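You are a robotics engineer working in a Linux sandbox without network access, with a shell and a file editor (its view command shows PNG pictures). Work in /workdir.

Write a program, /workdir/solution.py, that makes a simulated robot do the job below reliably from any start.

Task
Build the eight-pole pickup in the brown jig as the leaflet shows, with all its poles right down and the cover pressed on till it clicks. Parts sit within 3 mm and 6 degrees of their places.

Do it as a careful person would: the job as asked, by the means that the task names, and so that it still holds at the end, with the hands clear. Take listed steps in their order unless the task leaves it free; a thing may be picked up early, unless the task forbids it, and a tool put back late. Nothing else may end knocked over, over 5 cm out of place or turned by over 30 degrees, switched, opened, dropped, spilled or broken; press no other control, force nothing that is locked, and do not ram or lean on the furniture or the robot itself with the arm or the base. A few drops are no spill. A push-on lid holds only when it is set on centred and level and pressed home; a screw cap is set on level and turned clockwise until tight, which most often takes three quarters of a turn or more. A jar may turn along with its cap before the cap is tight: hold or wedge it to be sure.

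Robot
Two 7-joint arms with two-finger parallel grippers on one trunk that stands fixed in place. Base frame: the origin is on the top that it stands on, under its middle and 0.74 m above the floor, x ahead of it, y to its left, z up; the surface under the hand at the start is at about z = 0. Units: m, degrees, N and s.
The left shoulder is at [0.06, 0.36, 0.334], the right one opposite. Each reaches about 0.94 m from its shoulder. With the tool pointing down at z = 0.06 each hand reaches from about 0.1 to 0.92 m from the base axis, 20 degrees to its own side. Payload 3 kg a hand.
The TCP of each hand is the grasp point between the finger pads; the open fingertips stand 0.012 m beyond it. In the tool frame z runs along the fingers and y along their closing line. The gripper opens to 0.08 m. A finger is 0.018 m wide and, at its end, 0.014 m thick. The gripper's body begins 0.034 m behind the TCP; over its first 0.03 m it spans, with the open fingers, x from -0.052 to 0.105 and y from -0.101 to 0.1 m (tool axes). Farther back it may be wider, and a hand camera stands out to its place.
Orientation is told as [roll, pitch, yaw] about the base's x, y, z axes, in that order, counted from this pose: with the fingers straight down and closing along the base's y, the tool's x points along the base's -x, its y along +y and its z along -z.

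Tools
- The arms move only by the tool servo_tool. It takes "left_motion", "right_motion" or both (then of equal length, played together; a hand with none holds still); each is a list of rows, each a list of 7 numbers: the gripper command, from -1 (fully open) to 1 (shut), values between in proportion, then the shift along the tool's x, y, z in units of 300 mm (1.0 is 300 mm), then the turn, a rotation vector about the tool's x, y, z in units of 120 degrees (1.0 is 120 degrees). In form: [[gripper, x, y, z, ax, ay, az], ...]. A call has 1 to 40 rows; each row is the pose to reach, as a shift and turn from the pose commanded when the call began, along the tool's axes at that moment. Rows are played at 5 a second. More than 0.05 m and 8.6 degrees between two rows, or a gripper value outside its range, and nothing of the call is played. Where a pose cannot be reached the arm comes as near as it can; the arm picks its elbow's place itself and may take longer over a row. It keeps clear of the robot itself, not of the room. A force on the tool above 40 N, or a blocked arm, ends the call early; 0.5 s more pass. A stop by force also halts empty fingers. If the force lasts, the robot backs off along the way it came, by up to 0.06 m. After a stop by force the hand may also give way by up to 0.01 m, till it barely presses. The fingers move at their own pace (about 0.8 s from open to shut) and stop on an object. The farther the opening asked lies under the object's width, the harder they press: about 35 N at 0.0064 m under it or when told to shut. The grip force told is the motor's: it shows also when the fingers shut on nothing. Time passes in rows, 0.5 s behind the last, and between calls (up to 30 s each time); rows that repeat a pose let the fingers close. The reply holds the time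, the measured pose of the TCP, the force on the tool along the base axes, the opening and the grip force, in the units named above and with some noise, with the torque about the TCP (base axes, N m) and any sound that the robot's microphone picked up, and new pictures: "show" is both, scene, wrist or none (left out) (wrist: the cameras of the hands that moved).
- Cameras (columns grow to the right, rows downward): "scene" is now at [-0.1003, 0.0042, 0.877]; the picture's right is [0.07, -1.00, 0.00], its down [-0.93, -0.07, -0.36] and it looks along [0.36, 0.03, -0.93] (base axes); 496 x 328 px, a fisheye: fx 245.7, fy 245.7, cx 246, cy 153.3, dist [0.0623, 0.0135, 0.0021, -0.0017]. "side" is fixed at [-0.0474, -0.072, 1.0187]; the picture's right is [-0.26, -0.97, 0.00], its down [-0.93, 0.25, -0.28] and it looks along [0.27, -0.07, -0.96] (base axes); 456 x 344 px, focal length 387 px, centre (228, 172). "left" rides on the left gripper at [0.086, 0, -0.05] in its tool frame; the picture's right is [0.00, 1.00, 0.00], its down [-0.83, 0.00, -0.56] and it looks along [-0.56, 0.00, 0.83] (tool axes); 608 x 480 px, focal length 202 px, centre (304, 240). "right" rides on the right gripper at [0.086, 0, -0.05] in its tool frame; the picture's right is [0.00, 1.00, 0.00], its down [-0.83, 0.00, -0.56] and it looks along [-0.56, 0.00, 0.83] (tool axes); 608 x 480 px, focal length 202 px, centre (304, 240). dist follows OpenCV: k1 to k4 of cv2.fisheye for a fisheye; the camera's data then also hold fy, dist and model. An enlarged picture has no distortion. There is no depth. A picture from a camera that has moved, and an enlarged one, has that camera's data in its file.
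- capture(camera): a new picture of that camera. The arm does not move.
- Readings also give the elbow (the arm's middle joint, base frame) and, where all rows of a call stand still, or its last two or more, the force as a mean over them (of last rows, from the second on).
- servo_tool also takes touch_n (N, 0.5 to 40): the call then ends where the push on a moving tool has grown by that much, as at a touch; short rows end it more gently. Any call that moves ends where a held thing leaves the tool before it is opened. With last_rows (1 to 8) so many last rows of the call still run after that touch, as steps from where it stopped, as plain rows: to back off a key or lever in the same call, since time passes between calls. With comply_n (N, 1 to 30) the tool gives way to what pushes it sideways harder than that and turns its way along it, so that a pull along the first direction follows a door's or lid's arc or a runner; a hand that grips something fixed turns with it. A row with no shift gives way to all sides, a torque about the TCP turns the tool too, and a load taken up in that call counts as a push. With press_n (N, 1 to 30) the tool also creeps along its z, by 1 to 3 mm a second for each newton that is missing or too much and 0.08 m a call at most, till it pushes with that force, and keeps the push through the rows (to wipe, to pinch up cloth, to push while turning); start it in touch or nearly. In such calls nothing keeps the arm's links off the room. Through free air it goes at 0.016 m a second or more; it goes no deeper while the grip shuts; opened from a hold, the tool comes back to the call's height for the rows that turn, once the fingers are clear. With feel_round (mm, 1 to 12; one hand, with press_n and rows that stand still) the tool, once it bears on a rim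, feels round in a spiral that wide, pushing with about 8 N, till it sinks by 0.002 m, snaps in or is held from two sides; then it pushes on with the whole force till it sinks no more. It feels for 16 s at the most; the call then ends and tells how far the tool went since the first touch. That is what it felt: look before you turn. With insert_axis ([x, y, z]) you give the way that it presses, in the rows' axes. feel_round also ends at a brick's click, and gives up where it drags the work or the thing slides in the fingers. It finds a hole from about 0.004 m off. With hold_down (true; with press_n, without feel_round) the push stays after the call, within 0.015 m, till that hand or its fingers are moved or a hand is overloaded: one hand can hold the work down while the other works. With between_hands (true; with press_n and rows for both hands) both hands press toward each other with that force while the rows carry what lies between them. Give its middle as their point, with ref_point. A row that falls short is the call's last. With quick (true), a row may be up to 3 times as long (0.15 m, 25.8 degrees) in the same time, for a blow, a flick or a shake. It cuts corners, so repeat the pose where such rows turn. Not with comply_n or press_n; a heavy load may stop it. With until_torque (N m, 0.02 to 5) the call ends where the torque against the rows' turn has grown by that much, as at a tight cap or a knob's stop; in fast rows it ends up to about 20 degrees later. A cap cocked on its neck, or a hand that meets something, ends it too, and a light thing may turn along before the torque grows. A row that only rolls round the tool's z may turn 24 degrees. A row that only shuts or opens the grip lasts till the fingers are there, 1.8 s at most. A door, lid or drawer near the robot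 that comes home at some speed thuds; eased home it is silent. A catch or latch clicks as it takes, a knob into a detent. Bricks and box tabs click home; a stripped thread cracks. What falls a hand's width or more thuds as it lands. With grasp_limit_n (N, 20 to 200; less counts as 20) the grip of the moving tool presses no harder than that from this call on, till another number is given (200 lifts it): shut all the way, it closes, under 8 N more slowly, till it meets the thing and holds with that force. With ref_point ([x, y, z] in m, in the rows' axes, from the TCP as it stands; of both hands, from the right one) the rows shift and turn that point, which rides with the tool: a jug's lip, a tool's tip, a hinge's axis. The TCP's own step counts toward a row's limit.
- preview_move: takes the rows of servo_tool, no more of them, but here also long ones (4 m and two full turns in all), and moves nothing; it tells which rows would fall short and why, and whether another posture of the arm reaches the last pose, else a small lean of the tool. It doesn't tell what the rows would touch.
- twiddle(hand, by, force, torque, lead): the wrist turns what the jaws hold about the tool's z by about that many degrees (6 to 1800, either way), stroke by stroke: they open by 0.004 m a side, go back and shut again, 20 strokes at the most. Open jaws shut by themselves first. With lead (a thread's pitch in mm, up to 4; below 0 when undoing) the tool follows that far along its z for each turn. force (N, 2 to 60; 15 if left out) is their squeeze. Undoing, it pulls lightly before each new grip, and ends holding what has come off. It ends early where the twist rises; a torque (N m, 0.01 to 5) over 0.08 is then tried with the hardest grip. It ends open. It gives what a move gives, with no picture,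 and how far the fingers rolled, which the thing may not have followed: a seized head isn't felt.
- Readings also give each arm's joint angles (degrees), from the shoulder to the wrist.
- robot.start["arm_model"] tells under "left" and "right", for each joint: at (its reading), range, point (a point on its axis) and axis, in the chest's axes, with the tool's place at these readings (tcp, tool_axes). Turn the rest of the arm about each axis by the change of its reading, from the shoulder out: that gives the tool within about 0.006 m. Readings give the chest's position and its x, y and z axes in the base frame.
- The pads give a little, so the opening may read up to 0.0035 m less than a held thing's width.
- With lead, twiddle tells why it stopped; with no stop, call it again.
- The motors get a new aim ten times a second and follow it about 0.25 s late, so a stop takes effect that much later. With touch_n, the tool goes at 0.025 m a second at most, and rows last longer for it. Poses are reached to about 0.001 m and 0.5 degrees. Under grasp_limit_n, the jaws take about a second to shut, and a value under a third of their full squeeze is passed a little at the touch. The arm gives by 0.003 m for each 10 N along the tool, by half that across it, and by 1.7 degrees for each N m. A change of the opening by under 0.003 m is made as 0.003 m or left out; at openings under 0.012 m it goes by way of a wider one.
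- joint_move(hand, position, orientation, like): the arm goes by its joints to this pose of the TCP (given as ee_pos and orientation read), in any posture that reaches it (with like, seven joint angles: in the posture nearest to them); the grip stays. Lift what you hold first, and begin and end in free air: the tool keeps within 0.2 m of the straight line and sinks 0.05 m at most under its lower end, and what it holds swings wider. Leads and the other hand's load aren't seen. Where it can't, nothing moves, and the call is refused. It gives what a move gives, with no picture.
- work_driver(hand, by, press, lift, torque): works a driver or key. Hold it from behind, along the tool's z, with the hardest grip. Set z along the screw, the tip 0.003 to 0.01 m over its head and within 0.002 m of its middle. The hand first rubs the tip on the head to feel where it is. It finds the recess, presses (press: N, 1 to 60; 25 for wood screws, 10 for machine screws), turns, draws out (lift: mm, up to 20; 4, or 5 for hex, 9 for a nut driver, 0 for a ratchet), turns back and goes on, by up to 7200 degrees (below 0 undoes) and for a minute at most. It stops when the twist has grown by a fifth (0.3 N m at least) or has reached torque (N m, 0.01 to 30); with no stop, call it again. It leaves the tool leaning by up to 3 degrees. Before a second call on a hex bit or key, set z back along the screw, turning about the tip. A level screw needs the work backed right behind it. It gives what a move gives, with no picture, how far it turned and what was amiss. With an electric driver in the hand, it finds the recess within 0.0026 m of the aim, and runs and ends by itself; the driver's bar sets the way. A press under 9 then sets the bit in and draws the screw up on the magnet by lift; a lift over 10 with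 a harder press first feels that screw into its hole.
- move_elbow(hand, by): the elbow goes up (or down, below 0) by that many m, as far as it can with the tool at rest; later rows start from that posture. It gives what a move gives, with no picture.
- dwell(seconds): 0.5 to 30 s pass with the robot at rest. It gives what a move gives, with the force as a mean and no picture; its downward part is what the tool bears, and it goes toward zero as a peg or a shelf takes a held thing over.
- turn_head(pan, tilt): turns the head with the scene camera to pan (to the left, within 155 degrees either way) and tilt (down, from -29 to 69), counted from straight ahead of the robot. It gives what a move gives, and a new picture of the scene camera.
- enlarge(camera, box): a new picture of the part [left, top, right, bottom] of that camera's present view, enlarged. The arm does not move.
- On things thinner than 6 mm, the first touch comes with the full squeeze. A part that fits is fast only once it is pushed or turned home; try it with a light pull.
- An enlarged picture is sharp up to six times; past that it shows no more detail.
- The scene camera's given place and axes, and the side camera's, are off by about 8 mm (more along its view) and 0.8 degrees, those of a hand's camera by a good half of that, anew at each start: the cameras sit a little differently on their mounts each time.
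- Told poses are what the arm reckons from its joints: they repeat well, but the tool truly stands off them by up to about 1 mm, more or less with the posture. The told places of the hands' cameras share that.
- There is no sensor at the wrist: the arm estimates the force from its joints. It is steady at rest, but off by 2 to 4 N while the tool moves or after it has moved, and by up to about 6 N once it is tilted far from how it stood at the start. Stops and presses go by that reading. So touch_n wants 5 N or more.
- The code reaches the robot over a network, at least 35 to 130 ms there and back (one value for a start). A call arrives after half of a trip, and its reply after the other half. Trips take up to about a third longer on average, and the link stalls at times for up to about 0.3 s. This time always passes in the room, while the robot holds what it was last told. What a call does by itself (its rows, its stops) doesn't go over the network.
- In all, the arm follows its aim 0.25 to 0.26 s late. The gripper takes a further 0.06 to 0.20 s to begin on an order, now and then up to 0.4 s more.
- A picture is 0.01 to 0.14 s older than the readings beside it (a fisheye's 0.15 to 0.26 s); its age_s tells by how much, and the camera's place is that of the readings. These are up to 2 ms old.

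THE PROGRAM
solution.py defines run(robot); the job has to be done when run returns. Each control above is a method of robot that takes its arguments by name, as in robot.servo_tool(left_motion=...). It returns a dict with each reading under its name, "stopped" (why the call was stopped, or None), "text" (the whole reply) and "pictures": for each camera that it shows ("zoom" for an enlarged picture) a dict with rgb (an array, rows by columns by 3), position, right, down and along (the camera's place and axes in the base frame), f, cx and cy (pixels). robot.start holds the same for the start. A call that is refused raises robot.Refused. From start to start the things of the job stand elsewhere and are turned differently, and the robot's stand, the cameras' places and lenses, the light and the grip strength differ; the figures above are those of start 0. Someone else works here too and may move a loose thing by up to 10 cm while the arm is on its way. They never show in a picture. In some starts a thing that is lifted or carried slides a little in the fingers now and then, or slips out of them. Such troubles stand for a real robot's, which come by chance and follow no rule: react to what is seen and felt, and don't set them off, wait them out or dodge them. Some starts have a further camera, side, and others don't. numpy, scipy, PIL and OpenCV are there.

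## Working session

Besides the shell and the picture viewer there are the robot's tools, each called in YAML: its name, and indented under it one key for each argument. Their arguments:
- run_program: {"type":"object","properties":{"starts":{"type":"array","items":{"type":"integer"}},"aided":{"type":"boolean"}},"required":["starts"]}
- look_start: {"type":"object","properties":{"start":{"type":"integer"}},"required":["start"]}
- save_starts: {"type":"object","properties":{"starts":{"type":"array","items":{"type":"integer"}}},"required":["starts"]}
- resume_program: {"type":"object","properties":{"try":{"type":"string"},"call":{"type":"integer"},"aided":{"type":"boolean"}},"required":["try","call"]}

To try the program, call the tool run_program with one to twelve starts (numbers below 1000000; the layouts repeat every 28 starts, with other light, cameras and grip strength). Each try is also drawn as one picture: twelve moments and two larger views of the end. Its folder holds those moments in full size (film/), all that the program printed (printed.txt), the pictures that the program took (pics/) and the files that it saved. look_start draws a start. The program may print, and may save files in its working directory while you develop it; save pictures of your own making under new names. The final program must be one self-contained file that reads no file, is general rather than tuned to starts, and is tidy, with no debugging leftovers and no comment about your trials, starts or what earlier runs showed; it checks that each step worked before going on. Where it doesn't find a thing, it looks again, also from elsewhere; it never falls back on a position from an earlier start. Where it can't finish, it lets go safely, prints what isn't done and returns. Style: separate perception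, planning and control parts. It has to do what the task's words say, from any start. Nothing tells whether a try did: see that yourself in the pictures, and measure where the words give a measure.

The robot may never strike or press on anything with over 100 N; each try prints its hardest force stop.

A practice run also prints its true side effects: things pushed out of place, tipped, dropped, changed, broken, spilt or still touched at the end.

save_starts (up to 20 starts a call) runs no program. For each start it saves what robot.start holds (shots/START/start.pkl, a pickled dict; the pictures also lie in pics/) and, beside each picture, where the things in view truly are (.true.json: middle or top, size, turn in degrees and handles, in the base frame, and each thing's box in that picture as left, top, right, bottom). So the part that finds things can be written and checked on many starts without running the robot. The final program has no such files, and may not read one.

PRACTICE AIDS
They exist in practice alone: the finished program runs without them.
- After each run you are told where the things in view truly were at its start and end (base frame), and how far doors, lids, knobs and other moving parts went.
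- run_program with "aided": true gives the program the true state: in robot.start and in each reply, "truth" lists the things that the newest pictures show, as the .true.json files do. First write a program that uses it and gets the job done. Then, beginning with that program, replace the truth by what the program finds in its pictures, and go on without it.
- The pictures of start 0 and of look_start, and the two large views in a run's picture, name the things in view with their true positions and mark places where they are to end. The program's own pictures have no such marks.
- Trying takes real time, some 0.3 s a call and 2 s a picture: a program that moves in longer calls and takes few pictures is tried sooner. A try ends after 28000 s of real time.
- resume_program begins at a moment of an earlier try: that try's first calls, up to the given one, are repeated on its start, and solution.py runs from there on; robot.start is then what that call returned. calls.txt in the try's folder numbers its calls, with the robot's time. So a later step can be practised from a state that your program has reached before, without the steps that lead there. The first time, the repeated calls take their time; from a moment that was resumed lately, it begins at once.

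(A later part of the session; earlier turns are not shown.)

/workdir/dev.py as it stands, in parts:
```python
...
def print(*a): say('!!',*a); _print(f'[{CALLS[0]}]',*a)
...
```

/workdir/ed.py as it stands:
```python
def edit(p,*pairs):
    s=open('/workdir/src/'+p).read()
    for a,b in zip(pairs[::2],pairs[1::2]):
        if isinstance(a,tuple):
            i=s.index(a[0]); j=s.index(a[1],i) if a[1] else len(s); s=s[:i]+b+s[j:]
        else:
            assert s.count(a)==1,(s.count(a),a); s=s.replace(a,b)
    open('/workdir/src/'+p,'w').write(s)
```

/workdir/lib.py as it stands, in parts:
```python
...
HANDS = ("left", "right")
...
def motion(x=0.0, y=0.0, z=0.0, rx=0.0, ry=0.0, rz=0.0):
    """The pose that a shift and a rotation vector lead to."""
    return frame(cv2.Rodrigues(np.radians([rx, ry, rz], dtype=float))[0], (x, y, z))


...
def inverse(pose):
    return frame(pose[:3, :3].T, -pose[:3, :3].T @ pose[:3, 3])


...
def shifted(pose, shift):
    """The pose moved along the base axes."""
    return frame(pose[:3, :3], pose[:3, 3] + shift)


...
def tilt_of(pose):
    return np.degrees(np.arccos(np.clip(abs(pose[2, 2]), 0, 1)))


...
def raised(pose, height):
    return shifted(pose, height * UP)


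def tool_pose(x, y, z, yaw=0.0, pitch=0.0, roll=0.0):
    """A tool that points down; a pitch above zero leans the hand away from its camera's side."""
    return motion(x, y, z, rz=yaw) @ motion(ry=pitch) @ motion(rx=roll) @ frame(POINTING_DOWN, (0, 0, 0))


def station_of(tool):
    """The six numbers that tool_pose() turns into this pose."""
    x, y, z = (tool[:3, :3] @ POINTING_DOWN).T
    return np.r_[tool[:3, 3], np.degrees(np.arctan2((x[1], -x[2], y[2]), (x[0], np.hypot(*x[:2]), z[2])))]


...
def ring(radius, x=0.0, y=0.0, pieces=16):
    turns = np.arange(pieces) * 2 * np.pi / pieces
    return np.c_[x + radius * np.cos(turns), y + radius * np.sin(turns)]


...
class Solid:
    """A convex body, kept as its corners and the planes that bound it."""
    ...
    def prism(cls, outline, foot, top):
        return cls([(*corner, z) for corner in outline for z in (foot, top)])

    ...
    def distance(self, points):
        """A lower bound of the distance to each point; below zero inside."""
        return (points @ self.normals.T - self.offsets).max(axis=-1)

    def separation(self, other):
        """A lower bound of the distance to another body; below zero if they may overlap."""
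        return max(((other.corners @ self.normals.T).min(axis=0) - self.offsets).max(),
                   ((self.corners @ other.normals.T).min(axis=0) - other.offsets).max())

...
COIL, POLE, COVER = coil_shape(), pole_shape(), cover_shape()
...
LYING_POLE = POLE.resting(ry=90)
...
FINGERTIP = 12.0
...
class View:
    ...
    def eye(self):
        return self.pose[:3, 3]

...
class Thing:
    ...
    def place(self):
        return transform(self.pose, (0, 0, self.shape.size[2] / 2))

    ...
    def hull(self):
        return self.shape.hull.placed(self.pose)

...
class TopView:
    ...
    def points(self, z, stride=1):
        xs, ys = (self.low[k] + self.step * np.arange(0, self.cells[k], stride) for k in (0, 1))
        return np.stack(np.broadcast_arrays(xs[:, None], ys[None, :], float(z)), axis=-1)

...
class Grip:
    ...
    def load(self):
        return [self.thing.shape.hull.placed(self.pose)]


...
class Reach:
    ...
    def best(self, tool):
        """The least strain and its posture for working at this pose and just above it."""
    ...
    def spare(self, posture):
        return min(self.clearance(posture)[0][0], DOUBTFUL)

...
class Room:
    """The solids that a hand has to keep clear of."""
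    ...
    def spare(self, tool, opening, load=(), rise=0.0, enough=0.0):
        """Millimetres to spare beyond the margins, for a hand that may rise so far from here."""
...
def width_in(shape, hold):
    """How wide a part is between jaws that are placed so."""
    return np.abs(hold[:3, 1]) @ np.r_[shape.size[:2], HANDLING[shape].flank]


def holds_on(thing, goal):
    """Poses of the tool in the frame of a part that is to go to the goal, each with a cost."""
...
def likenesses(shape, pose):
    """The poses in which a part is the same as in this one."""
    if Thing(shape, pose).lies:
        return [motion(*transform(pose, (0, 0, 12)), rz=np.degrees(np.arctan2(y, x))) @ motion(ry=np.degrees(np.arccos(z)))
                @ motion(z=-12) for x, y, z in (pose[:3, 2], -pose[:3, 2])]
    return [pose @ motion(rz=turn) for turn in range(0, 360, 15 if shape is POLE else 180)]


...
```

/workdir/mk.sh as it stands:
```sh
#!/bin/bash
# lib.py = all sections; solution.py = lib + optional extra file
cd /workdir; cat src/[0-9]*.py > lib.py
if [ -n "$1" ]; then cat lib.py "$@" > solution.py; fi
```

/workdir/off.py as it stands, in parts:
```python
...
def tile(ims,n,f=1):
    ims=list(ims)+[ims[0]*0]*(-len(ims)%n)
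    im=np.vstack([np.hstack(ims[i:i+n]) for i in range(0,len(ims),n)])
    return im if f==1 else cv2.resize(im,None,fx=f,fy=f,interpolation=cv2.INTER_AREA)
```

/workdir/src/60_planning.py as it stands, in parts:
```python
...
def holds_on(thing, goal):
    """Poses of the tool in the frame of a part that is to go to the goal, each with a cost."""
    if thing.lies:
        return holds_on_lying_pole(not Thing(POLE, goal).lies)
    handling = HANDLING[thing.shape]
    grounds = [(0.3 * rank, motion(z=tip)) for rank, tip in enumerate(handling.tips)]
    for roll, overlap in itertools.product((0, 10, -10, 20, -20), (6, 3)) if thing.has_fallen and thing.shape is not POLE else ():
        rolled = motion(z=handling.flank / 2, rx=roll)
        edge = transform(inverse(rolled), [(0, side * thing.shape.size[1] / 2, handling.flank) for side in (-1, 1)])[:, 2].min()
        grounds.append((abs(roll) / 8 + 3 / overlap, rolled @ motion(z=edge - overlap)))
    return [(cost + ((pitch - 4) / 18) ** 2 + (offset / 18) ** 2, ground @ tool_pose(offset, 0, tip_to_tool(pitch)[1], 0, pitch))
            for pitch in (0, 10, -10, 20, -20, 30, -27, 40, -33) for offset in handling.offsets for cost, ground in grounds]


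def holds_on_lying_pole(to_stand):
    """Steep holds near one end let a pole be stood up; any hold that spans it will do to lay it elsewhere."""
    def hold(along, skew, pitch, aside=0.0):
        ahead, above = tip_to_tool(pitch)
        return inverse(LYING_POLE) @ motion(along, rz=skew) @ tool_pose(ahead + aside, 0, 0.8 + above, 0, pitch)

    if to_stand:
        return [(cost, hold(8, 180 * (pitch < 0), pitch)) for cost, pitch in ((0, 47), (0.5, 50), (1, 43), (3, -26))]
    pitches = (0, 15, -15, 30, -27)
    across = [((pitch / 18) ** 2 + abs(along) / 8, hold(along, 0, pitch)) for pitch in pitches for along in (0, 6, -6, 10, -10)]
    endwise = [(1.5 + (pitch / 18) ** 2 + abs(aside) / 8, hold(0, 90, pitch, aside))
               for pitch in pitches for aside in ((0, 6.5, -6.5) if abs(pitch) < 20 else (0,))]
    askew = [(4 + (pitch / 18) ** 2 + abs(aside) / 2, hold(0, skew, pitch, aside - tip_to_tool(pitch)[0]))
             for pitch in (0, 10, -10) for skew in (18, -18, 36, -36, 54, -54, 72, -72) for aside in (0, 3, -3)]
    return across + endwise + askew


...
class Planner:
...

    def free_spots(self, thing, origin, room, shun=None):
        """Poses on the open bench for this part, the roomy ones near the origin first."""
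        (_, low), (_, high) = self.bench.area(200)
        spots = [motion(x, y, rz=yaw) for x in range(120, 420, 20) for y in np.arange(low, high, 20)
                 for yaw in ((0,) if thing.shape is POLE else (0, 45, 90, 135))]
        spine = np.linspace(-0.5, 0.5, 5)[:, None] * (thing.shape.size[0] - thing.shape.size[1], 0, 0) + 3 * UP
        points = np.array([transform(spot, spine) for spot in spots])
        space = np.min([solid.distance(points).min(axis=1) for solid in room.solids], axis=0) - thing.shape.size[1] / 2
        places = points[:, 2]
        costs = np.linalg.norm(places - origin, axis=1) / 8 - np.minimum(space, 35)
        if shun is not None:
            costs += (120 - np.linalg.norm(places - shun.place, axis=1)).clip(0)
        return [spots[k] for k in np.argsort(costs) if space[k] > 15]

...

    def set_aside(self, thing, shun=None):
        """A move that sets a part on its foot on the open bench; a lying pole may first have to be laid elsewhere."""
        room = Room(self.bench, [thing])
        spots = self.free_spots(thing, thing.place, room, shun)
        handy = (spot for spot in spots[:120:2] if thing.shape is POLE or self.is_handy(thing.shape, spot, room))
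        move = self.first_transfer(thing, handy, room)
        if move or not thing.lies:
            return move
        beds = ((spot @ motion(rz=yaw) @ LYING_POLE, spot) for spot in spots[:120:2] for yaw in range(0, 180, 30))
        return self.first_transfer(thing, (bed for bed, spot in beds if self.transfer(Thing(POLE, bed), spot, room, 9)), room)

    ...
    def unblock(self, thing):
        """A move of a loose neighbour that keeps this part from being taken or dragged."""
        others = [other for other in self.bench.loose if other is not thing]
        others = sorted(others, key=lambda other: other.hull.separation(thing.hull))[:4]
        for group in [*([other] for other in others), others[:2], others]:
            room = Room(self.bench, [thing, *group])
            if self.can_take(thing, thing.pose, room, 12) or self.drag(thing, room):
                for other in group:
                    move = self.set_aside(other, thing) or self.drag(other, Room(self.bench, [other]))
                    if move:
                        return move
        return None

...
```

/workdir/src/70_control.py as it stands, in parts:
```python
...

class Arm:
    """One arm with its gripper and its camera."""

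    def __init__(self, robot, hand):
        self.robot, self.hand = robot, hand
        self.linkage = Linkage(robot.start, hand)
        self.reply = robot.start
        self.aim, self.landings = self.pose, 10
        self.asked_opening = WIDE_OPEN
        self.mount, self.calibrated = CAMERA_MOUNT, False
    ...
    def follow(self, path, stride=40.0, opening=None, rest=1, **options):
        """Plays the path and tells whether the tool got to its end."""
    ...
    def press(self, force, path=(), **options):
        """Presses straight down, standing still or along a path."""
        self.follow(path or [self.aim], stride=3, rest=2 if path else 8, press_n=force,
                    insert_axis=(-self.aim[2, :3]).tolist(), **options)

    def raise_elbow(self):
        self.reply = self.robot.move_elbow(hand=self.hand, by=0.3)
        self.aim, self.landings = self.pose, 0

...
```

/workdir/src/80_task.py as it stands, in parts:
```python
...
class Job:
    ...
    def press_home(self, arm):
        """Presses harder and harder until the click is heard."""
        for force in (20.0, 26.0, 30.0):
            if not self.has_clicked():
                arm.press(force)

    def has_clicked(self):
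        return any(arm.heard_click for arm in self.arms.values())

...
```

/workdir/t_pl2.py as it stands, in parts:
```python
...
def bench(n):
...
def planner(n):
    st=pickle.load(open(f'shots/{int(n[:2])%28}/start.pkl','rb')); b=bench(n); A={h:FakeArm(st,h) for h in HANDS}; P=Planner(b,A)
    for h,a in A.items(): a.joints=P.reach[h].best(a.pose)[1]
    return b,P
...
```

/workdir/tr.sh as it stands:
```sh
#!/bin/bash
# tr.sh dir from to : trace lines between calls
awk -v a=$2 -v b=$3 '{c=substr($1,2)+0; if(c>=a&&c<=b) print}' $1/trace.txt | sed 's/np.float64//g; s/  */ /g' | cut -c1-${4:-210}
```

```bash
cd /workdir && for d in runs/025_*; do echo $d; n=$(grep -n "MOVE cover" $d/trace.txt | tail -1 | cut -d: -f1); tail -n +$n $d/trace.txt | grep "MOVE\|press_n\|HEARD\|sighting\|ENTER\|fit cover" | sed 's/np.float64//g; s/  */ /g; s/follow t=[0-9]*//; s/err \[[^]]*\]//; s/heard.*//' | cut -c1-130; done
```

```text
runs/025_start27
[323] MOVE cover ('left', 'cover', 'seat', 0.5, '[ 354. -52. 16. -156. -0. 0.]', (62.4), '[ 325. -194. 38. -90. 0. 0.]')
[326] sighting cover sup 0.77 n 294 moved [-0.61 -0.62 -1.22 -0. 0. 0.07] f 632
[330] fit cover sup 0.76 n 272 moved [ 0.77 -0.08 -0.58 -0.18 -0.05 -0.25] f 524
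[334] sighting jig sup 0.68 n 244 moved [-0.49 0.31 -0.67 0. -0. -0.01] f 460
[335] sighting baseplate sup 0.80 n 77 moved [ 0.56 -0.46 0.34 0. -0. -0.02] f 444
[335] fit cover sup 0.68 n 272 moved [ 0.09 -0.03 -0.06 -0.06 -0.03 -0.02] f 444
[338] ENTER cover True lift 0.0 off [ 0. -0.16 1.2 ]
[339] l  [ 324.6 -195.5 38. -89.8 0.1 0.2]  F [-4.8 8.7 20.1] w 50.6 {'press_n': 20.0} 
[340] HEARD snap
[340] l  [ 324.5 -194.7 36.8 -89.8 0.1 0.2]  F [-5.7 13.2 27. ] w 50.6 {'press_n': 26.0} {'
runs/025_start30
[425] MOVE cover ('left', 'cover', 'seat', 4.2, '[ 406. -280. 24. 105. 30. -0.]', (62.4), '[ 326. -375. 45. 89. 30. 0.]')
[429] sighting cover sup 0.62 n 270 moved [0.04 0.2 0.06 0. 0. 0.05] f 644
[433] fit cover sup 0.74 n 244 moved [-0.48 0.08 -0.06 0.02 0.43 -0.24] f 477
[439] sighting jig sup 0.69 n 127 moved [-0.18 0.89 -0.18 0. -0. 0.46] f 479
[440] fit cover sup 0.68 n 244 moved [-0.09 -0.04 0.29 0.07 0.32 0.02] f 478
[444] ENTER cover True lift 0.0 off [ 0.28 -0.69 1.08]
[445] l  [ 325.5 -375.9 44.8 89.6 30.7 -0.2]  F [-3.4 5.7 19.6] w 50.3 {'press_n': 20.0} 
[446] HEARD snap
[446] l  [ 325.5 -375.3 44.1 89.6 30.6 -0.1]  F [-5.2 11.4 26. ] w 50.3 {'press_n': 26.0} {'
runs/025_start31
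[330] MOVE cover ('left', 'cover', 'seat', 0.5, '[ 271. -171. 16. 179. -0. 0.]', (62.4), '[ 325. -296. 37. -90. 0. 0.]')
[333] sighting cover sup 0.63 n 295 moved [ 0.51 0.49 -0.79 -0. -0. 0.03] f 661
[337] fit cover sup 0.65 n 273 moved [ 0.54 -0.04 -0.38 0.1 0.35 -0.05] f 552
[341] sighting jig sup 0.60 n 254 moved [-0.42 0.15 -0.3 0. 0. -0.12] f 478
[342] sighting baseplate sup 0.50 n 83 moved [-0.18 -0.24 0.15 0. 0. -0.89] f 466
[342] fit cover sup 0.67 n 273 moved [ 0.49 0.03 -0.31 0.05 -0.17 0.11] f 466
[346] ENTER cover True lift 0.0 off [-0.02 0.32 1.41]
[347] l  [ 325.5 -295.8 38.2 -90.5 -0.3 -0.1]  F [-5.7 10.3 18.7] w 50.5 {'press_n': 20.0} 
[348] l  [ 325.6 -295.8 38. -90.5 -0.2 -0. ]  F [-5.4 12.7 25.6] w 50.5 {'press_n': 26.0} 
[349] HEARD snap
[349] l  [ 325.4 -295. 37.1 -90.5 -0.3 -0.2]  F [-7.9 19.1 29.6] w 50.5 {'press_n': 30.0} {'
runs/025_start32
[381] MOVE cover ('left', 'cover', 'seat', 0.4, '[330. 16. 16. -65. -0. 0.]', (62.4), '[ 326. -196. 37. -90. 0. -0.]')
[384] sighting cover sup 0.69 n 295 moved [ 0.11 0.15 -0.53 0. 0.01 -0.05] f 629
[388] fit cover sup 0.70 n 272 moved [-0.01 -0.04 -0.38 -0.13 0.13 -0.17] f 522
[392] sighting jig sup 0.61 n 257 moved [-0.04 0.25 -0.14 0. 0. -0.12] f 451
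[393] fit cover sup 0.63 n 272 moved [-0. 0.02 0.02 -0.02 0.02 0.02] f 435
[397] ENTER cover True lift 0.0 off [0.17 0.32 1.2 ]
[398] l  [ 326.2 -196.6 38.2 -90.2 0.1 0.1]  F [-4. 9.8 19. ] w 50.6 {'press_n': 20.0} 
[399] HEARD snap
[399] l  [ 325.8 -195.9 37.2 -90.1 -0.3 0.1]  F [-6.8 13.6 24.5] w 50.6 {'press_n': 26.0} {'
runs/025_start42
[459] MOVE cover ('left', 'cover', 'seat', 3.7, '[ 335. -265. 17. 180. 10. -0.]', (62.4), '[ 325. -395. 39. 90. 10. 0.]')
[471] sighting cover sup 0.83 n 295 moved [ 0.04 -0.19 -0.15 -0. -0.01 0.14] f 655
[476] fit cover sup 0.76 n 273 moved [ 0.67 -0.06 -0.04 0.08 0.05 -0.03] f 503
[480] sighting jig sup 0.77 n 251 moved [ 0.55 -0.62 0.07 -0. 0. 0.1 ] f 482
[481] fit cover sup 0.72 n 274 moved [ 0.06 -0.01 -0.07 -0.01 0.03 -0.02] f 447
[484] ENTER cover True lift 0.0 off [ 0.34 -0.3 1.28]
[485] l  [ 326.5 -397.1 38.7 90.1 10.2 0.1]  F [-3.8 5.9 20.7] w 50.8 {'press_n': 20.0} 
[486] HEARD snap
[486] l  [ 325.9 -396.4 37.9 90.1 10.1 0. ]  F [-6.8 14.6 25.7] w 50.8 {'press_n': 26.0} {'
runs/025_start49
[1526] MOVE cover ('left', 'cover', 'seat', 0.4, '[ 241. -155. 16. -135. 0. 0.]', (62.4), '[ 324. -296. 38. -90. 0. -0.]')
[1529] sighting cover sup 0.74 n 294 moved [-0.44 -0.09 -0.56 -0. 0.01 0.13] f 614
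[1533] fit cover sup 0.74 n 272 moved [-0.3 -0.1 0.09 -0.12 0.27 -0.11] f 510
[1537] sighting jig sup 0.64 n 251 moved [ 0.23 0.33 0.18 0. 0. -0.26] f 444
[1538] sighting baseplate sup 0.62 n 85 moved [-0.31 0.41 0.47 -0. -0. 0.87] f 432
[1538] fit cover sup 0.66 n 272 moved [ 0.52 0.04 -0.31 0.11 -0.26 0.11] f 432
[1543] ENTER cover True lift 0.0 off [0.07 0.08 1.19]
[1544] l  [ 325. -296.8 37.9 -89.4 -0. 0. ]  F [-6.1 13.4 21.9] w 50.8 {'press_n': 20.0} 
[1545] l  [ 325.1 -296.7 38. -89.4 -0.2 0. ]  F [-6. 15.1 27.2] w 50.8 {'press_n': 26.0} 
[1546] l  [ 325.3 -296.8 37.9 -89.4 -0.4 -0.1]  F [-6.1 15.6 31.5] w 50.8 {'press_n': 30.0} 
[1549] sighting jig sup 0.65 n 255 moved [ 0.14 -0.05 -0.11 0. 0. -0.05] f 435
[1550] sighting baseplate sup 0.58 n 88 moved [-0.84 0.13 0.23 -0. 0. -0.69] f 428
[1550] fit cover sup 0.71 n 272 moved [ 0.33 0.01 -0.17 0.06 0.28 0.1 ] f 428
[1555] ENTER cover True lift 0.0 off [ 0.3 -0.87 1.09]
[1556] l  [ 325.4 -297. 37.8 -88.9 -0.3 0. ]  F [-4.1 11. 20.7] w 50.8 {'press_n': 20.0} 
[1557] l  [ 325.4 -297. 37.8 -88.9 -0.3 0. ]  F [-3.1 9.9 23.9] w 50.8 {'press_n': 26.0} 
[1558] l  [ 325.4 -297.1 37.7 -88.9 -0.4 -0. ]  F [-4.6 14.1 29.7] w 50.8 {'press_n': 30.0} 
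[1561] sighting jig sup 0.62 n 257 moved [-0.02 0.08 0.11 0. 0. -0.02] f 430
[1562] sighting baseplate sup 0.67 n 83 moved [-0.15 0.04 0.18 -0. -0. -0.09] f 420
[1562] fit cover sup 0.69 n 272 moved [ 0.35 0.01 -0.15 -0. 0.29 0.06] f 420
[1565] ENTER cover True lift 0.0 off [-0.04 -0.56 0.99]
[1566] l  [ 325.1 -296.6 37.6 -91.2 -0.3 0.1]  F [-4.9 10. 19.7] w 50.8 {'press_n': 20.0} 
[1567] HEARD snap
[1567] l  [ 324.8 -295.8 36.9 -91.2 -0.3 0.1]  F [-6.3 18.1 27. ] w 50.8 {'press_n': 26.0} {'
runs/025_start50
[530] MOVE cover ('right', 'cover', 'seat', 3.2, '[322. -79. 17. -13. 10. -0.]', (62.4), '[ 326. -208. 39. 90. 10. -0.]')
[533] sighting cover sup 0.73 n 295 moved [-0.15 0.67 -0.88 0. 0.01 0.1 ] f 690
[534] sighting jig sup 0.56 n 311 moved [ 0.64 0.47 0.29 -0. -0. -0.05] f 470
[538] fit cover sup 0.68 n 271 moved [ 1.11 0.08 -0.61 0.01 0.02 -0.1 ] f 541
[542] sighting jig sup 0.61 n 244 moved [-0.28 0.17 -0.07 0. 0. 0.1 ] f 514
[543] fit cover sup 0.70 n 271 moved [ 0.06 -0.04 -0.04 -0.04 -0. -0.04] f 472
[546] ENTER cover True lift 0.0 off [0.13 0.38 1.24]
[547] HEARD snap
[547] r  [ 325.8 -207.1 38.1 90. 10.2 -0. ]  F [-0.7 -2.1 20. ] w 50.5 {'press_n': 20.0} {'
runs/025_start53
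[342] MOVE cover ('left', 'cover', 'seat', 0.4, '[ 371. -75. 16. -159. -0. 0.]', (62.4), '[ 325. -195. 38. -90. -0. 0.]')
[345] sighting cover sup 0.63 n 295 moved [ 0.38 -0.91 0.06 -0. 0.01 -0.03] f 657
[349] fit cover sup 0.70 n 273 moved [-0.12 -0.12 -0.24 -0.35 0.12 -0.21] f 551
[353] sighting jig sup 0.60 n 252 moved [-0.76 -0.05 -0.72 0. 0. -0.12] f 473
[354] sighting baseplate sup 0.67 n 64 moved [ 0.33 -0.09 -0.18 -0. 0. -0.07] f 459
[354] fit cover sup 0.65 n 273 moved [-0.32 -0.02 0.16 -0.06 0.09 0.08] f 459
[360] ENTER cover True lift 0.0 off [-0.35 -0.01 1.2 ]
[361] l  [ 325.3 -196.2 37.9 -89.7 -0.1 0.4]  F [-2.4 8.9 19.2] w 50.8 {'press_n': 20.0} 
[362] HEARD snap
[362] l  [ 325.1 -195.8 36.7 -89.7 -0.1 0.3]  F [-4.2 12. 25.6] w 50.8 {'press_n': 26.0} {'
```

```bash
cd /workdir && ./tr.sh runs/025_start50 80 100 190; echo; ./tr.sh runs/025_start50 338 354 190; echo; ./tr.sh runs/025_start50 458 470 190; echo; ./tr.sh runs/025_start42 128 150 230;
```

```text
[80] sighting jig sup 0.56 n 355 moved [-0.25 -0.09 -0.53 0. -0. -0.01] f 547
[81] sighting baseplate sup 0.71 n 195 moved [ 0.41 -0.07 -0.58 -0. -0. 0.01] f 779
[81] fit magnet sup 0.75 n 54 moved [-1.31 0.18 -0.37 0.01 2.89 0.05] f 779
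[82] l follow t=97 [ 324.5 -172. 58.2 -90. -9.8 0. ] err [-0.52 0.2 0.63] F [ 0.3 -2.7 0. ] w 10.6 
[83] l follow t=98 [ 324.4 -171.7 60.1 -89.9 -9.8 0. ] err [-0.62 0.5 0.51] F [ 0.8 -1.9 -1.4] w 10.6 
[85] l follow t=103 [ 215.9 -109.7 56.7 135.4 -12.9 -0.2] err [-0.29 0.69 -0.06] F [ 0.8 -1.5 -1.5] w 10.6 
[85] arrived q [ 19. 38. 49. 127. -35. 44. -131.] planned [ 67. 31. 3. 127. 7. 34. -161.] clear [84.]
[86] l follow t=106 [ 216.1 -110.3 20.1 134.9 -12.9 -0.2] err [-0.09 0.09 0.34] F [ 0.1 -1. 0.7] w 10.6 {'touch_n': 6.0} 
[87] l follow t=107 [ 216.5 -110.2 16.4 134.9 -12.9 -0.2] err [0.31 0.19 5.64] F [0.4 0.1 1. ] w 10.6 {'touch_n': 6.0} NO stopped in row 6 (left hand): the force on the tool changed by as mu
[88] l follow t=108 [ 216.4 -110.3 16.4 134.9 -12.9 -0.2] err [0.21 0.09 5.64] F [-0.3 -1.5 0.6] w 10.6 {'touch_n': 6.0} NO stopped in row 3 (left hand): the force on the tool changed by as 
[89] l follow t=110 [ 216.4 -110.3 16.3 134.9 -12.9 -0.2] err [ 0. 0. -0.1] F [-0.3 -1.7 0.1] w 18.6 
[90] l follow t=112 [ 216.1 -110. 54.5 134.9 -12.9 -0.2] err [-0.21 0.39 0.2 ] F [-0.8 -1.4 0.1] w 18.6 
[91] sighting magnet sup 0.77 n 127 moved [ 2.57 -0.06 -0.87 -0. -0. -0.1 ] f 1006
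[91] !! Setback: the magnet is held so that it cannot be set in.
[91] MOVE magnet ('left', 'magnet', 'seat', 0.6, '[199. -93. 15. -45. 0. 0.]', (22.8), '[ 325. -194. 35. -90. -0. -0.]')
[92] SHORT 7 [199. -93. 67. -45. 0. 0.] row 5, 6, 7 (row 5: joint 7 at its end (1 is at the shoulder); short by 0.001 m and 73.0 degrees; another posture of the arm reaches the last pose)
[93] SHORT 11 [199. -93. 67. -45. 0. 0.] row 7, 8, 9, 10, 11 (row 7: joint 7 at its end (1 is at the shoulder); short by 0.001 m and 89.0 degrees; another posture of the arm reaches the last
[94] l jump t=114 [ 216. -111. 145. 135. -13. -0.] True q [ 13. 25. 57. 129. -20. 51. -140.] dq 1 w 18.6 
[95] l jump t=116 [ 191. -105. 96. -172. -9. -10.] True q [ 31. 24. 40. 132. -14. 41. -91.] dq 1 w 18.6 
[96] l jump t=118 [ 185. -96. 60. -109. 3. -8.] True q [ 52. 22. 20. 137. -7. 30. -32.] dq 1 w 18.6 
[97] l jump t=120 [199. -94. 52. -45. -0. 0.] True q [ 73. 21. 0. 141. -0. 18. 28.] dq 1 w 18.6 
[99] l follow t=121 [199. -93.5 52.3 -45.2 -0. 0. ] err [-0.12 -0.37 -0.2 ] F [ 0.2 -0.9 0.4] w 22.4 
[99] arrived q [ 73. 21. 0. 141. -0. 18. 28.] planned [ 74. 27. -1. 140. 1. 13. 27.] clear [54.]
[100] sighting magnet sup 0.71 n 127 moved [-0.4 0.07 0.08 -0. 0. 0.03] f 913

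[338] sighting pole sup 0.57 n 70 moved [-0.03 0.1 0.13 0.25 -0. 0. ] f 1212
[339] l follow t=390 [ 380.6 -205.5 24.6 179.3 -0.1 -0.1] err [-0.1 -0.31 -0.26] F [ 0.3 -1.8 1.4] w 27.4 
[340] l follow t=392 [ 380.8 -205.6 12.7 179.3 -0.1 -0.1] err [ 0.1 -0.41 0.04] F [ 1.1 -1. -0.1] w 27.4 {'touch_n': 8.0} 
[341] l follow t=394 [ 380.8 -205.6 12.7 178.8 -0.1 -0.1] err [ 0.09 -0.37 0.03] F [ 1.6 -0.4 -0.2] w 8.0 
[342] l follow t=396 [ 380.7 -205.2 62.3 178.8 -0.1 -0.1] err [-0.01 0.04 0.26] F [ 1.6 -1.8 -1.1] w 8.0 
[344] l follow t=398 [ 320. -314.7 62.5 131.8 0.2 0. ] err [-0. 0.32 0.46] F [ 0.5 -2.3 -0.2] w 8.0 
[344] arrived q [ 56. 52. 17. 82. -18. 48. -150.] planned [ 71. 57. -3. 79. 4. 44. -161.] clear [63.]
[345] l follow t=401 [ 319.4 -315. 17.1 131.8 0.1 0. ] err [-0.6 0.02 0.3 ] F [ 1. -1.2 -1. ] w 8.0 {'touch_n': 6.0} 
[346] l follow t=403 [ 319.5 -315.3 12.6 131.8 0.1 0. ] err [-0.5 -0.28 4.8 ] F [ 0.6 -1.8 0.4] w 8.0 {'touch_n': 6.0} NO stopped in row 6 (left hand): the force on the tool changed by as mu
[347] l follow t=405 [ 320. -315.3 12.6 131.8 0.1 0. ] err [-0. -0.28 4.8 ] F [ 1.2 -1.2 0.4] w 8.0 {'touch_n': 6.0} NO stopped in row 4 (left hand): the force on the tool changed by as much
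[348] l follow t=406 [ 319.9 -315.3 12.5 131.8 0.1 0. ] err [-0.1 0. -0.1] F [ 1. -1.5 -0.2] w 23.2 
[349] l follow t=408 [ 319.7 -315.2 60.6 131.8 0.1 0. ] err [-0.3 0.1 -0.13] F [ 0.9 -0.4 -1.4] w 23.2 
[350] sighting pole sup 0.25 n 87 moved [ 0. 4.58 -0.4 14.74 -0. -0. ] f 1202
[351] l follow t=410 [ 319.7 -315.2 60.5 131.8 0.1 0. ] err [ 0. 0. -0.1] F [ 0.9 -0.4 -1.4] w 27.0 
[352] l follow t=411 [ 319.7 -315.2 60.5 131.8 0.1 0. ] err [ 0. 0. -0.23] F [ 0.9 -0.4 -1.4] w 27.0 
[353] l follow t=412 [ 319.8 -315.2 85.2 131.8 0.1 0. ] err [ 0.1 0. -0.53] F [ 1.1 -1.8 -0.5] w 27.0 
[353] !! Setback: the pole has not stayed where it was set down.
[354] SHORT 6 [ 280. -100. 330. 0. -0. 0.] row 5, 6 (row 5: joint 2, 7 at its end (1 is at the shoulder); short by 0.012 m and 77.0 degrees; another posture of the arm reaches the last pose)

[459] r follow t=551 [295.2 -82.3 61.3 166.9 0.1 -0.1] err [-0.12 -0.4 0.58] F [-0.3 0.3 -0.5] w 56.2 
[459] arrived q [ 64. 9. -12. 161. 11. 10. -125.] planned [ 50. 19. -0. 159. 0. 2. -117.] clear [55.]
[460] sighting cover sup 0.75 n 294 moved [-0.81 0.32 -0.51 -0. 0.01 0.01] f 539
[461] sighting jig sup 0.66 n 319 moved [ 0.01 -0.3 -0.1 -0.01 0. 0.1 ] f 342
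[462] r follow t=554 [295.9 -82.5 31.4 166.8 0.1 0. ] err [-0.4 -0.05 -0.11] F [1.7 1.1 0.6] w 56.2 
[463] r follow t=555 [296.1 -82.2 26.1 166.8 0.1 0.1] err [-0.2 0.25 10.1 ] F [0.7 0.7 2.2] w 56.2 {'touch_n': 8.0} NO stopped in row 3 (right hand): the force on the tool changed by as much
[464] r follow t=556 [296.2 -82.1 25.9 166.8 0.1 0. ] err [-0.1 0.35 9.9 ] F [ 1.2 1.4 -0.8] w 56.2 {'touch_n': 8.0} NO stopped in row 2 (right hand): the force on the tool changed by as muc
[465] r follow t=558 [296.2 -82.1 25.9 166.8 0.1 -0.1] err [0. 0. 0.] F [ 1.2 1.1 -1.1] w 56.2 
[466] r follow t=559 [296.1 -82.5 61. 166.8 0.1 0. ] err [-0.1 -0.4 0.27] F [ 2.5 0.6 -1.6] w 56.2 
[467] r follow t=560 [295.7 -83.2 85.9 166.8 0.1 -0.1] err [-0.4 -0.7 -0.1] F [ 2. 1.6 -2.5] w 56.2 
[467] !! Setback: the fingers do not get hold of the cover.
[469] r follow t=566 [ 348.5 -500.3 330.4 -0.4 15. 0. ] err [-1.5 -0.3 0.4] F [2.3 1.5 0.1] w 56.2 
[470] r jump t=568 [ 350. -590. 330. -0. 26. -0.] True q [-39. -17. 7. 135. -12. 84. -29.] dq 0 w 56.2 

[128] r jump t=207 [ 301. -555. 70. 116. -10. 0.] True q [ 6. 4. -43. 165. 18. 22. -170.] dq 3 w 10.9 
[129] r jump t=209 [ 342. -599. 119. 16. -12. -13.] True q [ 8. -0. -34. 164. 71. -2. -112.] dq 9 w 10.9 
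[129] r jump t=209 [ 342. -599. 119. 16. -12. -13.] False q [ 8. -0. -34. 164. 71. -2. -112.] dq 59 w 10.9 
[130] r jump t=211 [ 334. -626. 133. -10. -17. -14.] True q [ 7. 2. -34. 159. 87. -7. -103.] dq 2 w 10.9 
[130] r jump t=211 [ 334. -626. 133. -10. -17. -14.] False q [ 7. 2. -34. 159. 87. -7. -103.] dq 59 w 10.9 
[131] r jump t=212 [ 384. -650. 170. -9. -23. -9.] True q [-14. -3. -19. 159. 54. -0. -76.] dq 0 w 10.9 
[132] r jump t=215 [ 385. -676. 224. -10. -16. -13.] True q [-48. -12. 4. 158. -5. 13. -28.] dq 3 w 10.9 
[133] r jump t=216 [ 396. -671. 226. -15. -21. -10.] True q [-43. -11. 1. 159. 4. 9. -30.] dq 2 w 10.9 
[133] r jump t=216 [ 396. -671. 226. -15. -21. -10.] False q [-43. -11. 1. 159. 4. 9. -30.] dq 60 w 10.9 
[135] r follow t=220 [ 259.3 -554.7 58.8 -90. -19.9 0. ] err [-0.7 0.63 -0. ] F [ 0.5 -1.2 -0.6] w 10.9 
[135] arrived q [-127. -34. 123. 164. 118. 8. -27.] planned [ 37. 39. -44. 157. 138. 9. -49.] clear [40.]
[136] r follow t=223 [ 260. -555.6 21.9 -89.9 -19.9 -0. ] err [ 0. -0.27 0.1 ] F [-0.2 -0.3 -1.2] w 10.9 {'touch_n': 6.0} 
[137] r follow t=225 [ 260.2 -556. 17.7 -89.9 -20. 0. ] err [ 0.2 -0.67 4.9 ] F [ 0.4 0.7 -1.1] w 10.9 {'touch_n': 6.0} NO stopped in row 6 (right hand): the force on the tool changed by as much as was asked; the commanded pose no
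[138] r follow t=226 [ 260.3 -555.4 17.5 -89.9 -20. -0.1] err [ 0.3 -0.07 4.7 ] F [ 0.6 0.1 -0.8] w 10.9 {'touch_n': 6.0} NO stopped in row 3 (right hand): the force on the tool changed by as much as was asked; the commanded pose 
[139] r follow t=228 [ 260.4 -555.4 17.5 -89.9 -20. 0. ] err [0.1 0. 0. ] F [ 0.5 0.2 -1.5] w 18.9 
[140] r follow t=229 [ 260.1 -555. 55.1 -89.9 -20. -0.1] err [-0.26 0.4 0.18] F [ 0.9 -1.8 -0.8] w 18.9 
[141] sighting magnet sup 0.78 n 126 moved [-0.58 -0.02 1.55 -0. 0. -0.02] f 789
[141] !! Setback: the right arm finds no way to [ 220. -395. 18.].
[141] MOVE magnet ('right', 'magnet', 'seat', 5.9, '[ 260. -557. 18. -90. 30. -0.]', (22.8), '[ 325. -396. 38. -90. 30. 0.]')
[143] r follow t=233 [ 259.6 -557. 55.3 -90.1 30.3 0.1] err [-0.42 0.06 -0.16] F [0.3 0.9 0. ] w 22.7 
[143] arrived q [-156. -28. 112. 156. 57. 58. -8.] planned [-62. 17. 10. 158. 29. 33. 11.] clear [76.]
[144] sighting magnet sup 0.70 n 127 moved [-1.45 -0.07 -0.51 0. -0. 0.08] f 801
[146] r follow t=235 [ 260.2 -555.8 24.4 -90.3 29.8 -0.2] err [ 0.25 -0.38 -0.06] F [-0.5 -1.5 1. ] w 22.7 
[147] r follow t=236 [ 259.9 -555.3 18.2 -90.3 29.8 -0.2] err [-0.05 0.12 0.01] F [-0.7 -0.4 1. ] w 22.7 {'touch_n': 8.0} 
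[148] r follow t=238 [ 259.8 -555.3 18.1 -90.1 30.2 0.2] err [-0.14 0.09 -0.09] F [-0.4 -0.4 0.6] w 10.9 
[149] fit magnet sup 0.52 n 78 moved [-0.99 -0.04 1.77 -0.01 -0.02 0.09] f 598
[150] r follow t=240 [ 259.8 -554.9 58.9 -89.6 30.1 0.2] err [-0.17 0.49 -0.25] F [-1.2 -0.6 -0.2] w 10.9 
```

```bash
cd /workdir && cat > e1.py <<'E'
from ed import edit
edit('60_planning.py',
'''    def free_spots(self, thing, origin, room, shun=None):''','''    def free_spots(self, thing, origin, room, shunned=()):''',
'''        space = np.min([solid.distance(points).min(axis=1) for solid in room.solids], axis=0) - thing.shape.size[1] / 2
        places = points[:, 2]
        costs = np.linalg.norm(places - origin, axis=1) / 8 - np.minimum(space, 35)
        if shun is not None:
            costs += (120 - np.linalg.norm(places - shun.place, axis=1)).clip(0)
''','''        gaps = [solid.distance(points).min(axis=1) for solid in [*room.solids, *shunned]]
        space = np.min(gaps, axis=0) - thing.shape.size[1] / 2
        costs = np.linalg.norm(points[:, 2] - origin, axis=1) / 8 - np.minimum(space, 35)
''',
'''    def set_aside(self, thing, shun=None):''','''    def set_aside(self, thing, shunned=()):''',
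'''self.free_spots(thing, thing.place, room, shun)''','''self.free_spots(thing, thing.place, room, shunned)''',
'''        others = [other for other in self.bench.loose if other is not thing]
''','''        zone = Solid.prism(ring(120, *thing.place[:2]), 0, 60)
        others = [other for other in self.bench.loose if other is not thing and other.hull.separation(zone) < 0]
''',
'''self.set_aside(other, thing)''','''self.set_aside(other, [zone])''',
'''        for group in [*([other] for other in others), others[:2], others]:''',
'''        for group in [*([other] for other in others), others[:2], others] if others else ():''')
edit('70_control.py',
'''    def raise_elbow(self):''','''    def press_straight(self, force):
        """Presses down, and makes up for the way in which the arm gives sideways under the load."""
        self.press(force, [shifted(self.aim, GIVE_ACROSS * self.force * (1, 1, 0))] * 6)

    def raise_elbow(self):''',
'''class Arm:
''','''GIVE_ACROSS = 0.15  # mm for each N


class Arm:
''')
edit('80_task.py',
'''        for force in (20.0, 26.0, 30.0):
            if not self.has_clicked():
                arm.press(force)
''','''        for force in (16.0, 24.0, 30.0):
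            arm.press_straight(force)
            if self.has_clicked():
                return
        arm.follow([raised(arm.aim, -2.0)], stride=1, rest=3)
''')
E
PYTHONPATH=/workdir python3 e1.py && ./mk.sh && ./py t_pl2.py 37a 46a 36a 28b; grep -c "has slipped" runs/02[0-5]_*/trace.txt | grep -v ":0"; ls -d runs/02[0-5]_* | wc -l
```

```text
37a pol[240, -218, 5]t90 L0 w10+11 p0r0>p-0L 2s | pol[374, -193, 5]t90 NONE 0s | pol[210, -324, 17]t90 L1 w10+11 p47r0>p-31 2s
46a pol[262, -153, 5]t90 L2 w10+11 p47r0>p-31 1s | pol[253, -188, 5]t90 L3 w10+11 p47r0>p-31 2s | pol[336, -193, 28]t0 L0 w10+11 p0r-0>p-0 2s | pol[374, -220, 11]t47 NONE 0s
36a pol[332, -172, 18]t90 NONE 0s | pol[249, -98, 5]t90 L4 w10+11 p-26r-0>p51 1s | pol[388, -147, 5]t90 L0 w10+11 p-0r0>p-0L 1s | pol[373, -192, 5]t90 L3 w24+11 p-15r0>p-15L 1s
28b cov[339, -107, 15]t16 L1 w51+11 p0r-16>p-0 2s | bas[265, -240, 18]t15 L1 w47+11 p15r-15>p10 3s | mag[485, -91, 8]t35 NONE 1s
runs/020_start14/trace.txt:2
runs/020_start21/trace.txt:1
runs/020_start23/trace.txt:1
runs/022_start14/trace.txt:1
runs/022_start22/trace.txt:1
runs/022_start23/trace.txt:1
40
```

```bash
cd /workdir && cat > q4.py <<'E'
from t_pl2 import *
import off
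ims=[]
for n,xy in (('37a',(374,-193)),('46a',(374,-220)),('36a',(332,-172)),('28b',(485,-91))):
    b,P=planner(n); th=min(b.loose,key=lambda t:np.linalg.norm(t.place[:2]-xy)); b.loose=[t for t in b.loose if t is th or not t.has_fallen]
    room=Room(b,[th]); im=np.full((450,450,3),255,np.uint8)
    px=lambda p:((p[:,1::-1]-np.array(xy)[::-1])*-3+225).round().astype(np.int32)
    for s in sorted(room.solids,key=lambda s:s.high[2]):
        g=int(max(30,220-5*s.high[2])); cv2.fillConvexPoly(im,cv2.convexHull(px(s.corners)),(g,g,g))
    cv2.polylines(im,[cv2.convexHull(px(th.hull.corners))],True,(0,0,255),2); cv2.putText(im,n,(4,16),0,.5,(255,0,0),1); ims.append(im)
    goal=motion(200,-200)@(LYING_POLE if th.shape is POLE else np.eye(4)); R=[]
    for c,h in holds_on(th,goal):
        for p in likenesses(th.shape,th.pose):
            t=p@h; sp=room.spare(t,width_in(th.shape,h)+4.5,rise=25.,enough=3); st=min(P.reach[k].best(t)[0] for k in HANDS)
            R.append((round(sp,1),round(st,1),round(c,1),station_of(t).round().tolist()))
    print(n,len(R),'reachable best room',sorted([r for r in R if r[1]<18],reverse=True)[:3],'\n  roomy',sorted([r for r in R if r[0]>=0],key=lambda r:r[1])[:2])
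cv2.imwrite('v/a.png',off.tile(ims,4))
E
./py q4.py | sed 's/np.float64//g'
```

```text
37a 216 reachable best room [((-0.0), (0.0), 2.3, [368.0, -195.0, 13.0, 20.0, -0.0, -0.0]), ((-0.1), (0.0), 3.0, [371.0, -185.0, 16.0, 110.0, -27.0, 0.0]), ((-0.2), (0.0), 3.0, [375.0, -193.0, 15.0, 20.0, 15.0, -0.0])] 
  roomy [((-0.0), (0.0), 2.3, [368.0, -195.0, 13.0, 20.0, -0.0, -0.0])]
46a 216 reachable best room [((-0.1), (0.8), 4.3, [380.0, -221.0, 18.0, -136.0, -16.0, -35.0]), ((-0.1), (0.3), 5.8, [380.0, -224.0, 18.0, -95.0, 20.0, -44.0]), ((-0.1), (0.0), 4.3, [380.0, -221.0, 18.0, -68.0, 16.0, -35.0])] 
  roomy []
36a 216 reachable best room [((-0.4), (0.1), 1.9, [329.0, -175.0, 28.0, -143.0, 15.0, 0.0]), ((-0.4), (0.1), 1.4, [323.0, -179.0, 28.0, -143.0, -15.0, 0.0]), ((-0.4), (0.1), 0.7, [328.0, -175.0, 28.0, -143.0, -15.0, 0.0])] 
  roomy []
28b 1386 reachable best room [((-0.6), (0.1), 5.9, [481.0, -114.0, 20.0, -85.0, 18.0, 16.0]), ((-0.6), (0.1), 5.2, [482.0, -114.0, 19.0, -88.0, 9.0, 15.0]), ((-0.7), (0.1), 7.2, [481.0, -114.0, 20.0, -82.0, 28.0, 17.0])] 
  roomy []
```

View /workdir/v/a.png

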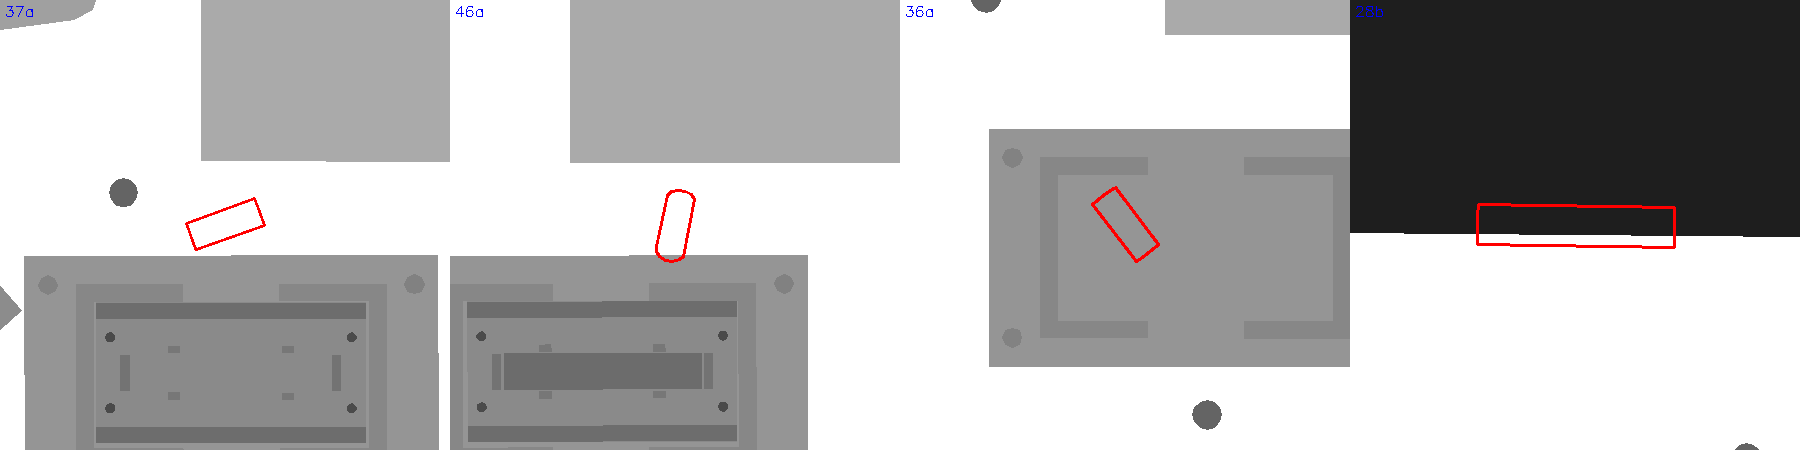

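```bash
cd /workdir && for f in $(grep -l "has slipped" runs/0[12]*/trace.txt); do echo $f; grep -B9 "has slipped" $f | grep "follow\|jump\|slipped" | sed 's/np.float64//g; s/  */ /g; s/err \[[^]]*\]//; s/F \[[^]]*\]//' | cut -c1-150 | awk '{print}' | grep -B1 -A0 "left the\|leaves\|slipped\| w 0\.\|NO" | head -6; done
```

```text
runs/020_start14/trace.txt
[133] r follow t=182 [ 273.7 -557.4 17.7 -30.8 20. ]   w 10.8 
[135] r follow t=184 [ 272.9 -557.2 58.6 -30.8 20. ]   w 0.0 NO stopped in row 5 (right hand): the held thing left the tool; the commanded pose is now
--
[137] r follow t=186 [ 273.2 -557.4 58.9 -30.8 20. ]   w 23.0 
[137] !! Setback: the magnet has slipped out of the fingers.
--
runs/020_start21/trace.txt
[52] l follow t=57 [ 137.4 -127.4 53.7 -91. -0.1]   w 46.6 
[54] l follow t=59 [ 309.7 -282.9 53.4 -89.9 0.4]   w 0.0 NO stopped in row 8 (left hand): the held thing left the tool; the commanded pose is now the
[54] !! Setback: the baseplate has slipped out of the fingers.
runs/020_start23/trace.txt
[279] l follow t=295 [ 190.2 -285. 78.6 -149.9 -20. ]   w 8.4 
[281] l follow t=296 [ 271.9 -240.5 78.8 -150. -20.1]   w 0.0 NO stopped in row 4 (left hand): the held thing left the tool; the commanded pose is now
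[281] !! Setback: the pole has slipped out of the fingers.
runs/022_start14/trace.txt
[72] l follow t=88 [ 211.8 -271.7 56.7 86.7 20. -0.1]   w 0.0 NO stopped in row 4 (left hand): the held thing left the tool; the commanded pose is now
[73] l follow t=89 [ 211.7 -271.8 56.9 86.7 20. -0.1]   w 0.0 
[74] l follow t=91 [ 211.6 -271.8 56.9 86.7 20. -0.1]   w 0.0 
[75] l follow t=92 [ 211.6 -271.8 56.9 86.7 20. -0.1]   w 0.0 
[76] l follow t=94 [ 211.7 -271.8 56.9 86.7 20. -0.1]   w 0.0 
--
runs/022_start22/trace.txt
[59] l follow t=72 [165.6 -72.9 55.9 -27.4 9.9 -0.2]   w 11.0 NO stopped in row 5 (left hand): the held thing left the tool; the commanded pose is now
[60] l follow t=74 [165.6 -73. 55.8 -27.4 9.9 -0.2]   w 0.0 
[61] l follow t=75 [165.6 -73. 55.8 -27.4 9.9 -0.2]   w 0.0 
[62] l follow t=77 [165.6 -73. 55.8 -27.4 9.9 -0.2]   w 0.0 
[63] l follow t=78 [165.6 -73. 55.8 -27.4 9.9 -0.2]   w 0.0 
--
runs/022_start23/trace.txt
[53] l follow t=66 [ 221.1 -51.5 50.2 -145.1 0.2 -0.1]   w 21.4 NO stopped in row 4 (left hand): the held thing left the tool; the commanded pose is n
[54] l follow t=68 [ 220.8 -51.7 50. -145.1 0.2 -0.1]   w 0.0 
[55] l follow t=70 [ 220.8 -51.7 50. -145.1 0.2 -0.1]   w 0.0 
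[56] l follow t=71 [ 220.8 -51.7 50. -145.1 0.2 -0. ]   w 0.0 
[57] l follow t=73 [ 220.8 -51.7 50. -145.1 0.2 -0.1]   w 0.0 
--
```

```bash
cd /workdir && cat > e1.py <<'E'
from ed import edit
edit('60_planning.py',
'''        return holds_on_lying_pole(not Thing(POLE, goal).lies)
''','''        return holds_on_lying_pole(not Thing(POLE, goal).lies) + holds_on_leaning_pole(tilt_of(thing.pose))
''',
'''    return across + endwise + askew
''','''    holds = across + endwise + askew
    return holds + [(cost + 2, inverse(LYING_POLE) @ raised(LYING_POLE @ hold, 1.6)) for cost, hold in holds]


def holds_on_leaning_pole(lean):
    """Holds from above, across the upper half."""
    places = itertools.product((19, 14), (7, 4), (0, 5, -5), (0, 180), (0, 15, -15, 30, -27)) if lean < 78 else ()
    return [(8 / depth + abs(aside) / 5 + (pitch / 18) ** 2,
             motion(z=height, ry=-lean) @ tool_pose(aside, 0, 0, turn, pitch) @ motion(z=depth - FINGERTIP))
            for height, depth, aside, turn, pitch in places]
''')
E
PYTHONPATH=/workdir python3 e1.py && ./mk.sh && ./py t_pl2.py 37a 46a 36a 28a 29a 34a 35a 38a 39a 44a
```

```text
37a pol[240, -218, 5]t90 L0 w10+11 p0r0>p-0L 1s | pol[374, -193, 5]t90 NONE 0s | pol[210, -324, 17]t90 L1 w10+11 p47r0>p-31 1s
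46a pol[262, -153, 5]t90 L2 w10+11 p47r0>p-31 1s | pol[253, -188, 5]t90 L3 w10+11 p47r0>p-31 1s | pol[336, -193, 28]t0 L0 w10+11 p0r-0>p-0 2s | pol[374, -220, 11]t47 L7 w10+11 p-13r0>p30L 1s
36a pol[332, -172, 18]t90 L3 w10+11 p-0r0>p-0L 1s | pol[249, -98, 5]t90 L4 w10+11 p-26r-0>p51 1s | pol[388, -147, 5]t90 L0 w10+11 p-0r0>p-0L 1s | pol[373, -192, 5]t90 L3 w24+11 p-15r0>p-15L 1s
28a bas[267, -240, 18]t16 L2 w47+11 p5r15>p10 5s | pol[337, -300, 5]t90 L1 w10+11 p0r0>p0L 1s | pol[159, -112, 5]t90 L3 w24+11 p0r0>p-0L 1s
29a pol[391, -143, 5]t90 L0 w10+11 p0r0>p-0L 1s | pol[382, -189, 5]t90 L6 w16+11 p0r-0>p0L 2s
34a pol[393, -179, 5]t90 L1 w10+11 p0r0>p-0L 2s | pol[375, -279, 5]t90 L1 w10+11 p-0r0>p-0L 1s | pol[338, -171, 28]t2 L0 w10+11 p-1r1>p-0 2s | pol[404, -63, 5]t90 L3 w24+11 p-15r0>p-15L 1s
35a pol[273, -175, 5]t90 L2 w10+11 p47r0>p-31 0s | pol[247, -189, 5]t90 L4 w10+11 p43r0>p-34 1s | pol[336, -289, 5]t90 R6 w10+11 p47r0>p-31 1s | pol[326, -276, 5]t90 R8 w10+11 p43r0>p-34 1s | pol[359, -280, 5]t90 R11 w10+11 p-26r0>p51 0s
38a pol[264, -147, 5]t90 L2 w10+11 p47r0>p-31 1s | pol[226, -208, 5]t90 L2 w24+11 p-0r-0>p0L 1s | pol[359, -297, 5]t90 L7 w10+11 p-26r0>p51 1s | pol[275, -314, 5]t90 L0 w10+11 p0r0>p0L 1s
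39a pol[264, -174, 5]t90 L2 w10+11 p47r0>p-31 1s | pol[280, -304, 5]t90 R16 w10+11 p-26r0>p51 0s | pol[265, -196, 5]t90 L2 w24+11 p-0r-0>p0L 1s | pol[345, -306, 5]t90 R10 w10+11 p47r0>p-31 1s | pol[404, -233, 15]t90 L0 w10+11 p0r0>p0L 1s
44a pol[238, -165, 5]t90 L3 w10+11 p47r0>p-31 1s | pol[402, -166, 5]t90 L6 w22+11 p0r0>p-0L 1s | pol[320, -219, 46]t1 L0 w10+11 p1r1>p-0 2s
```

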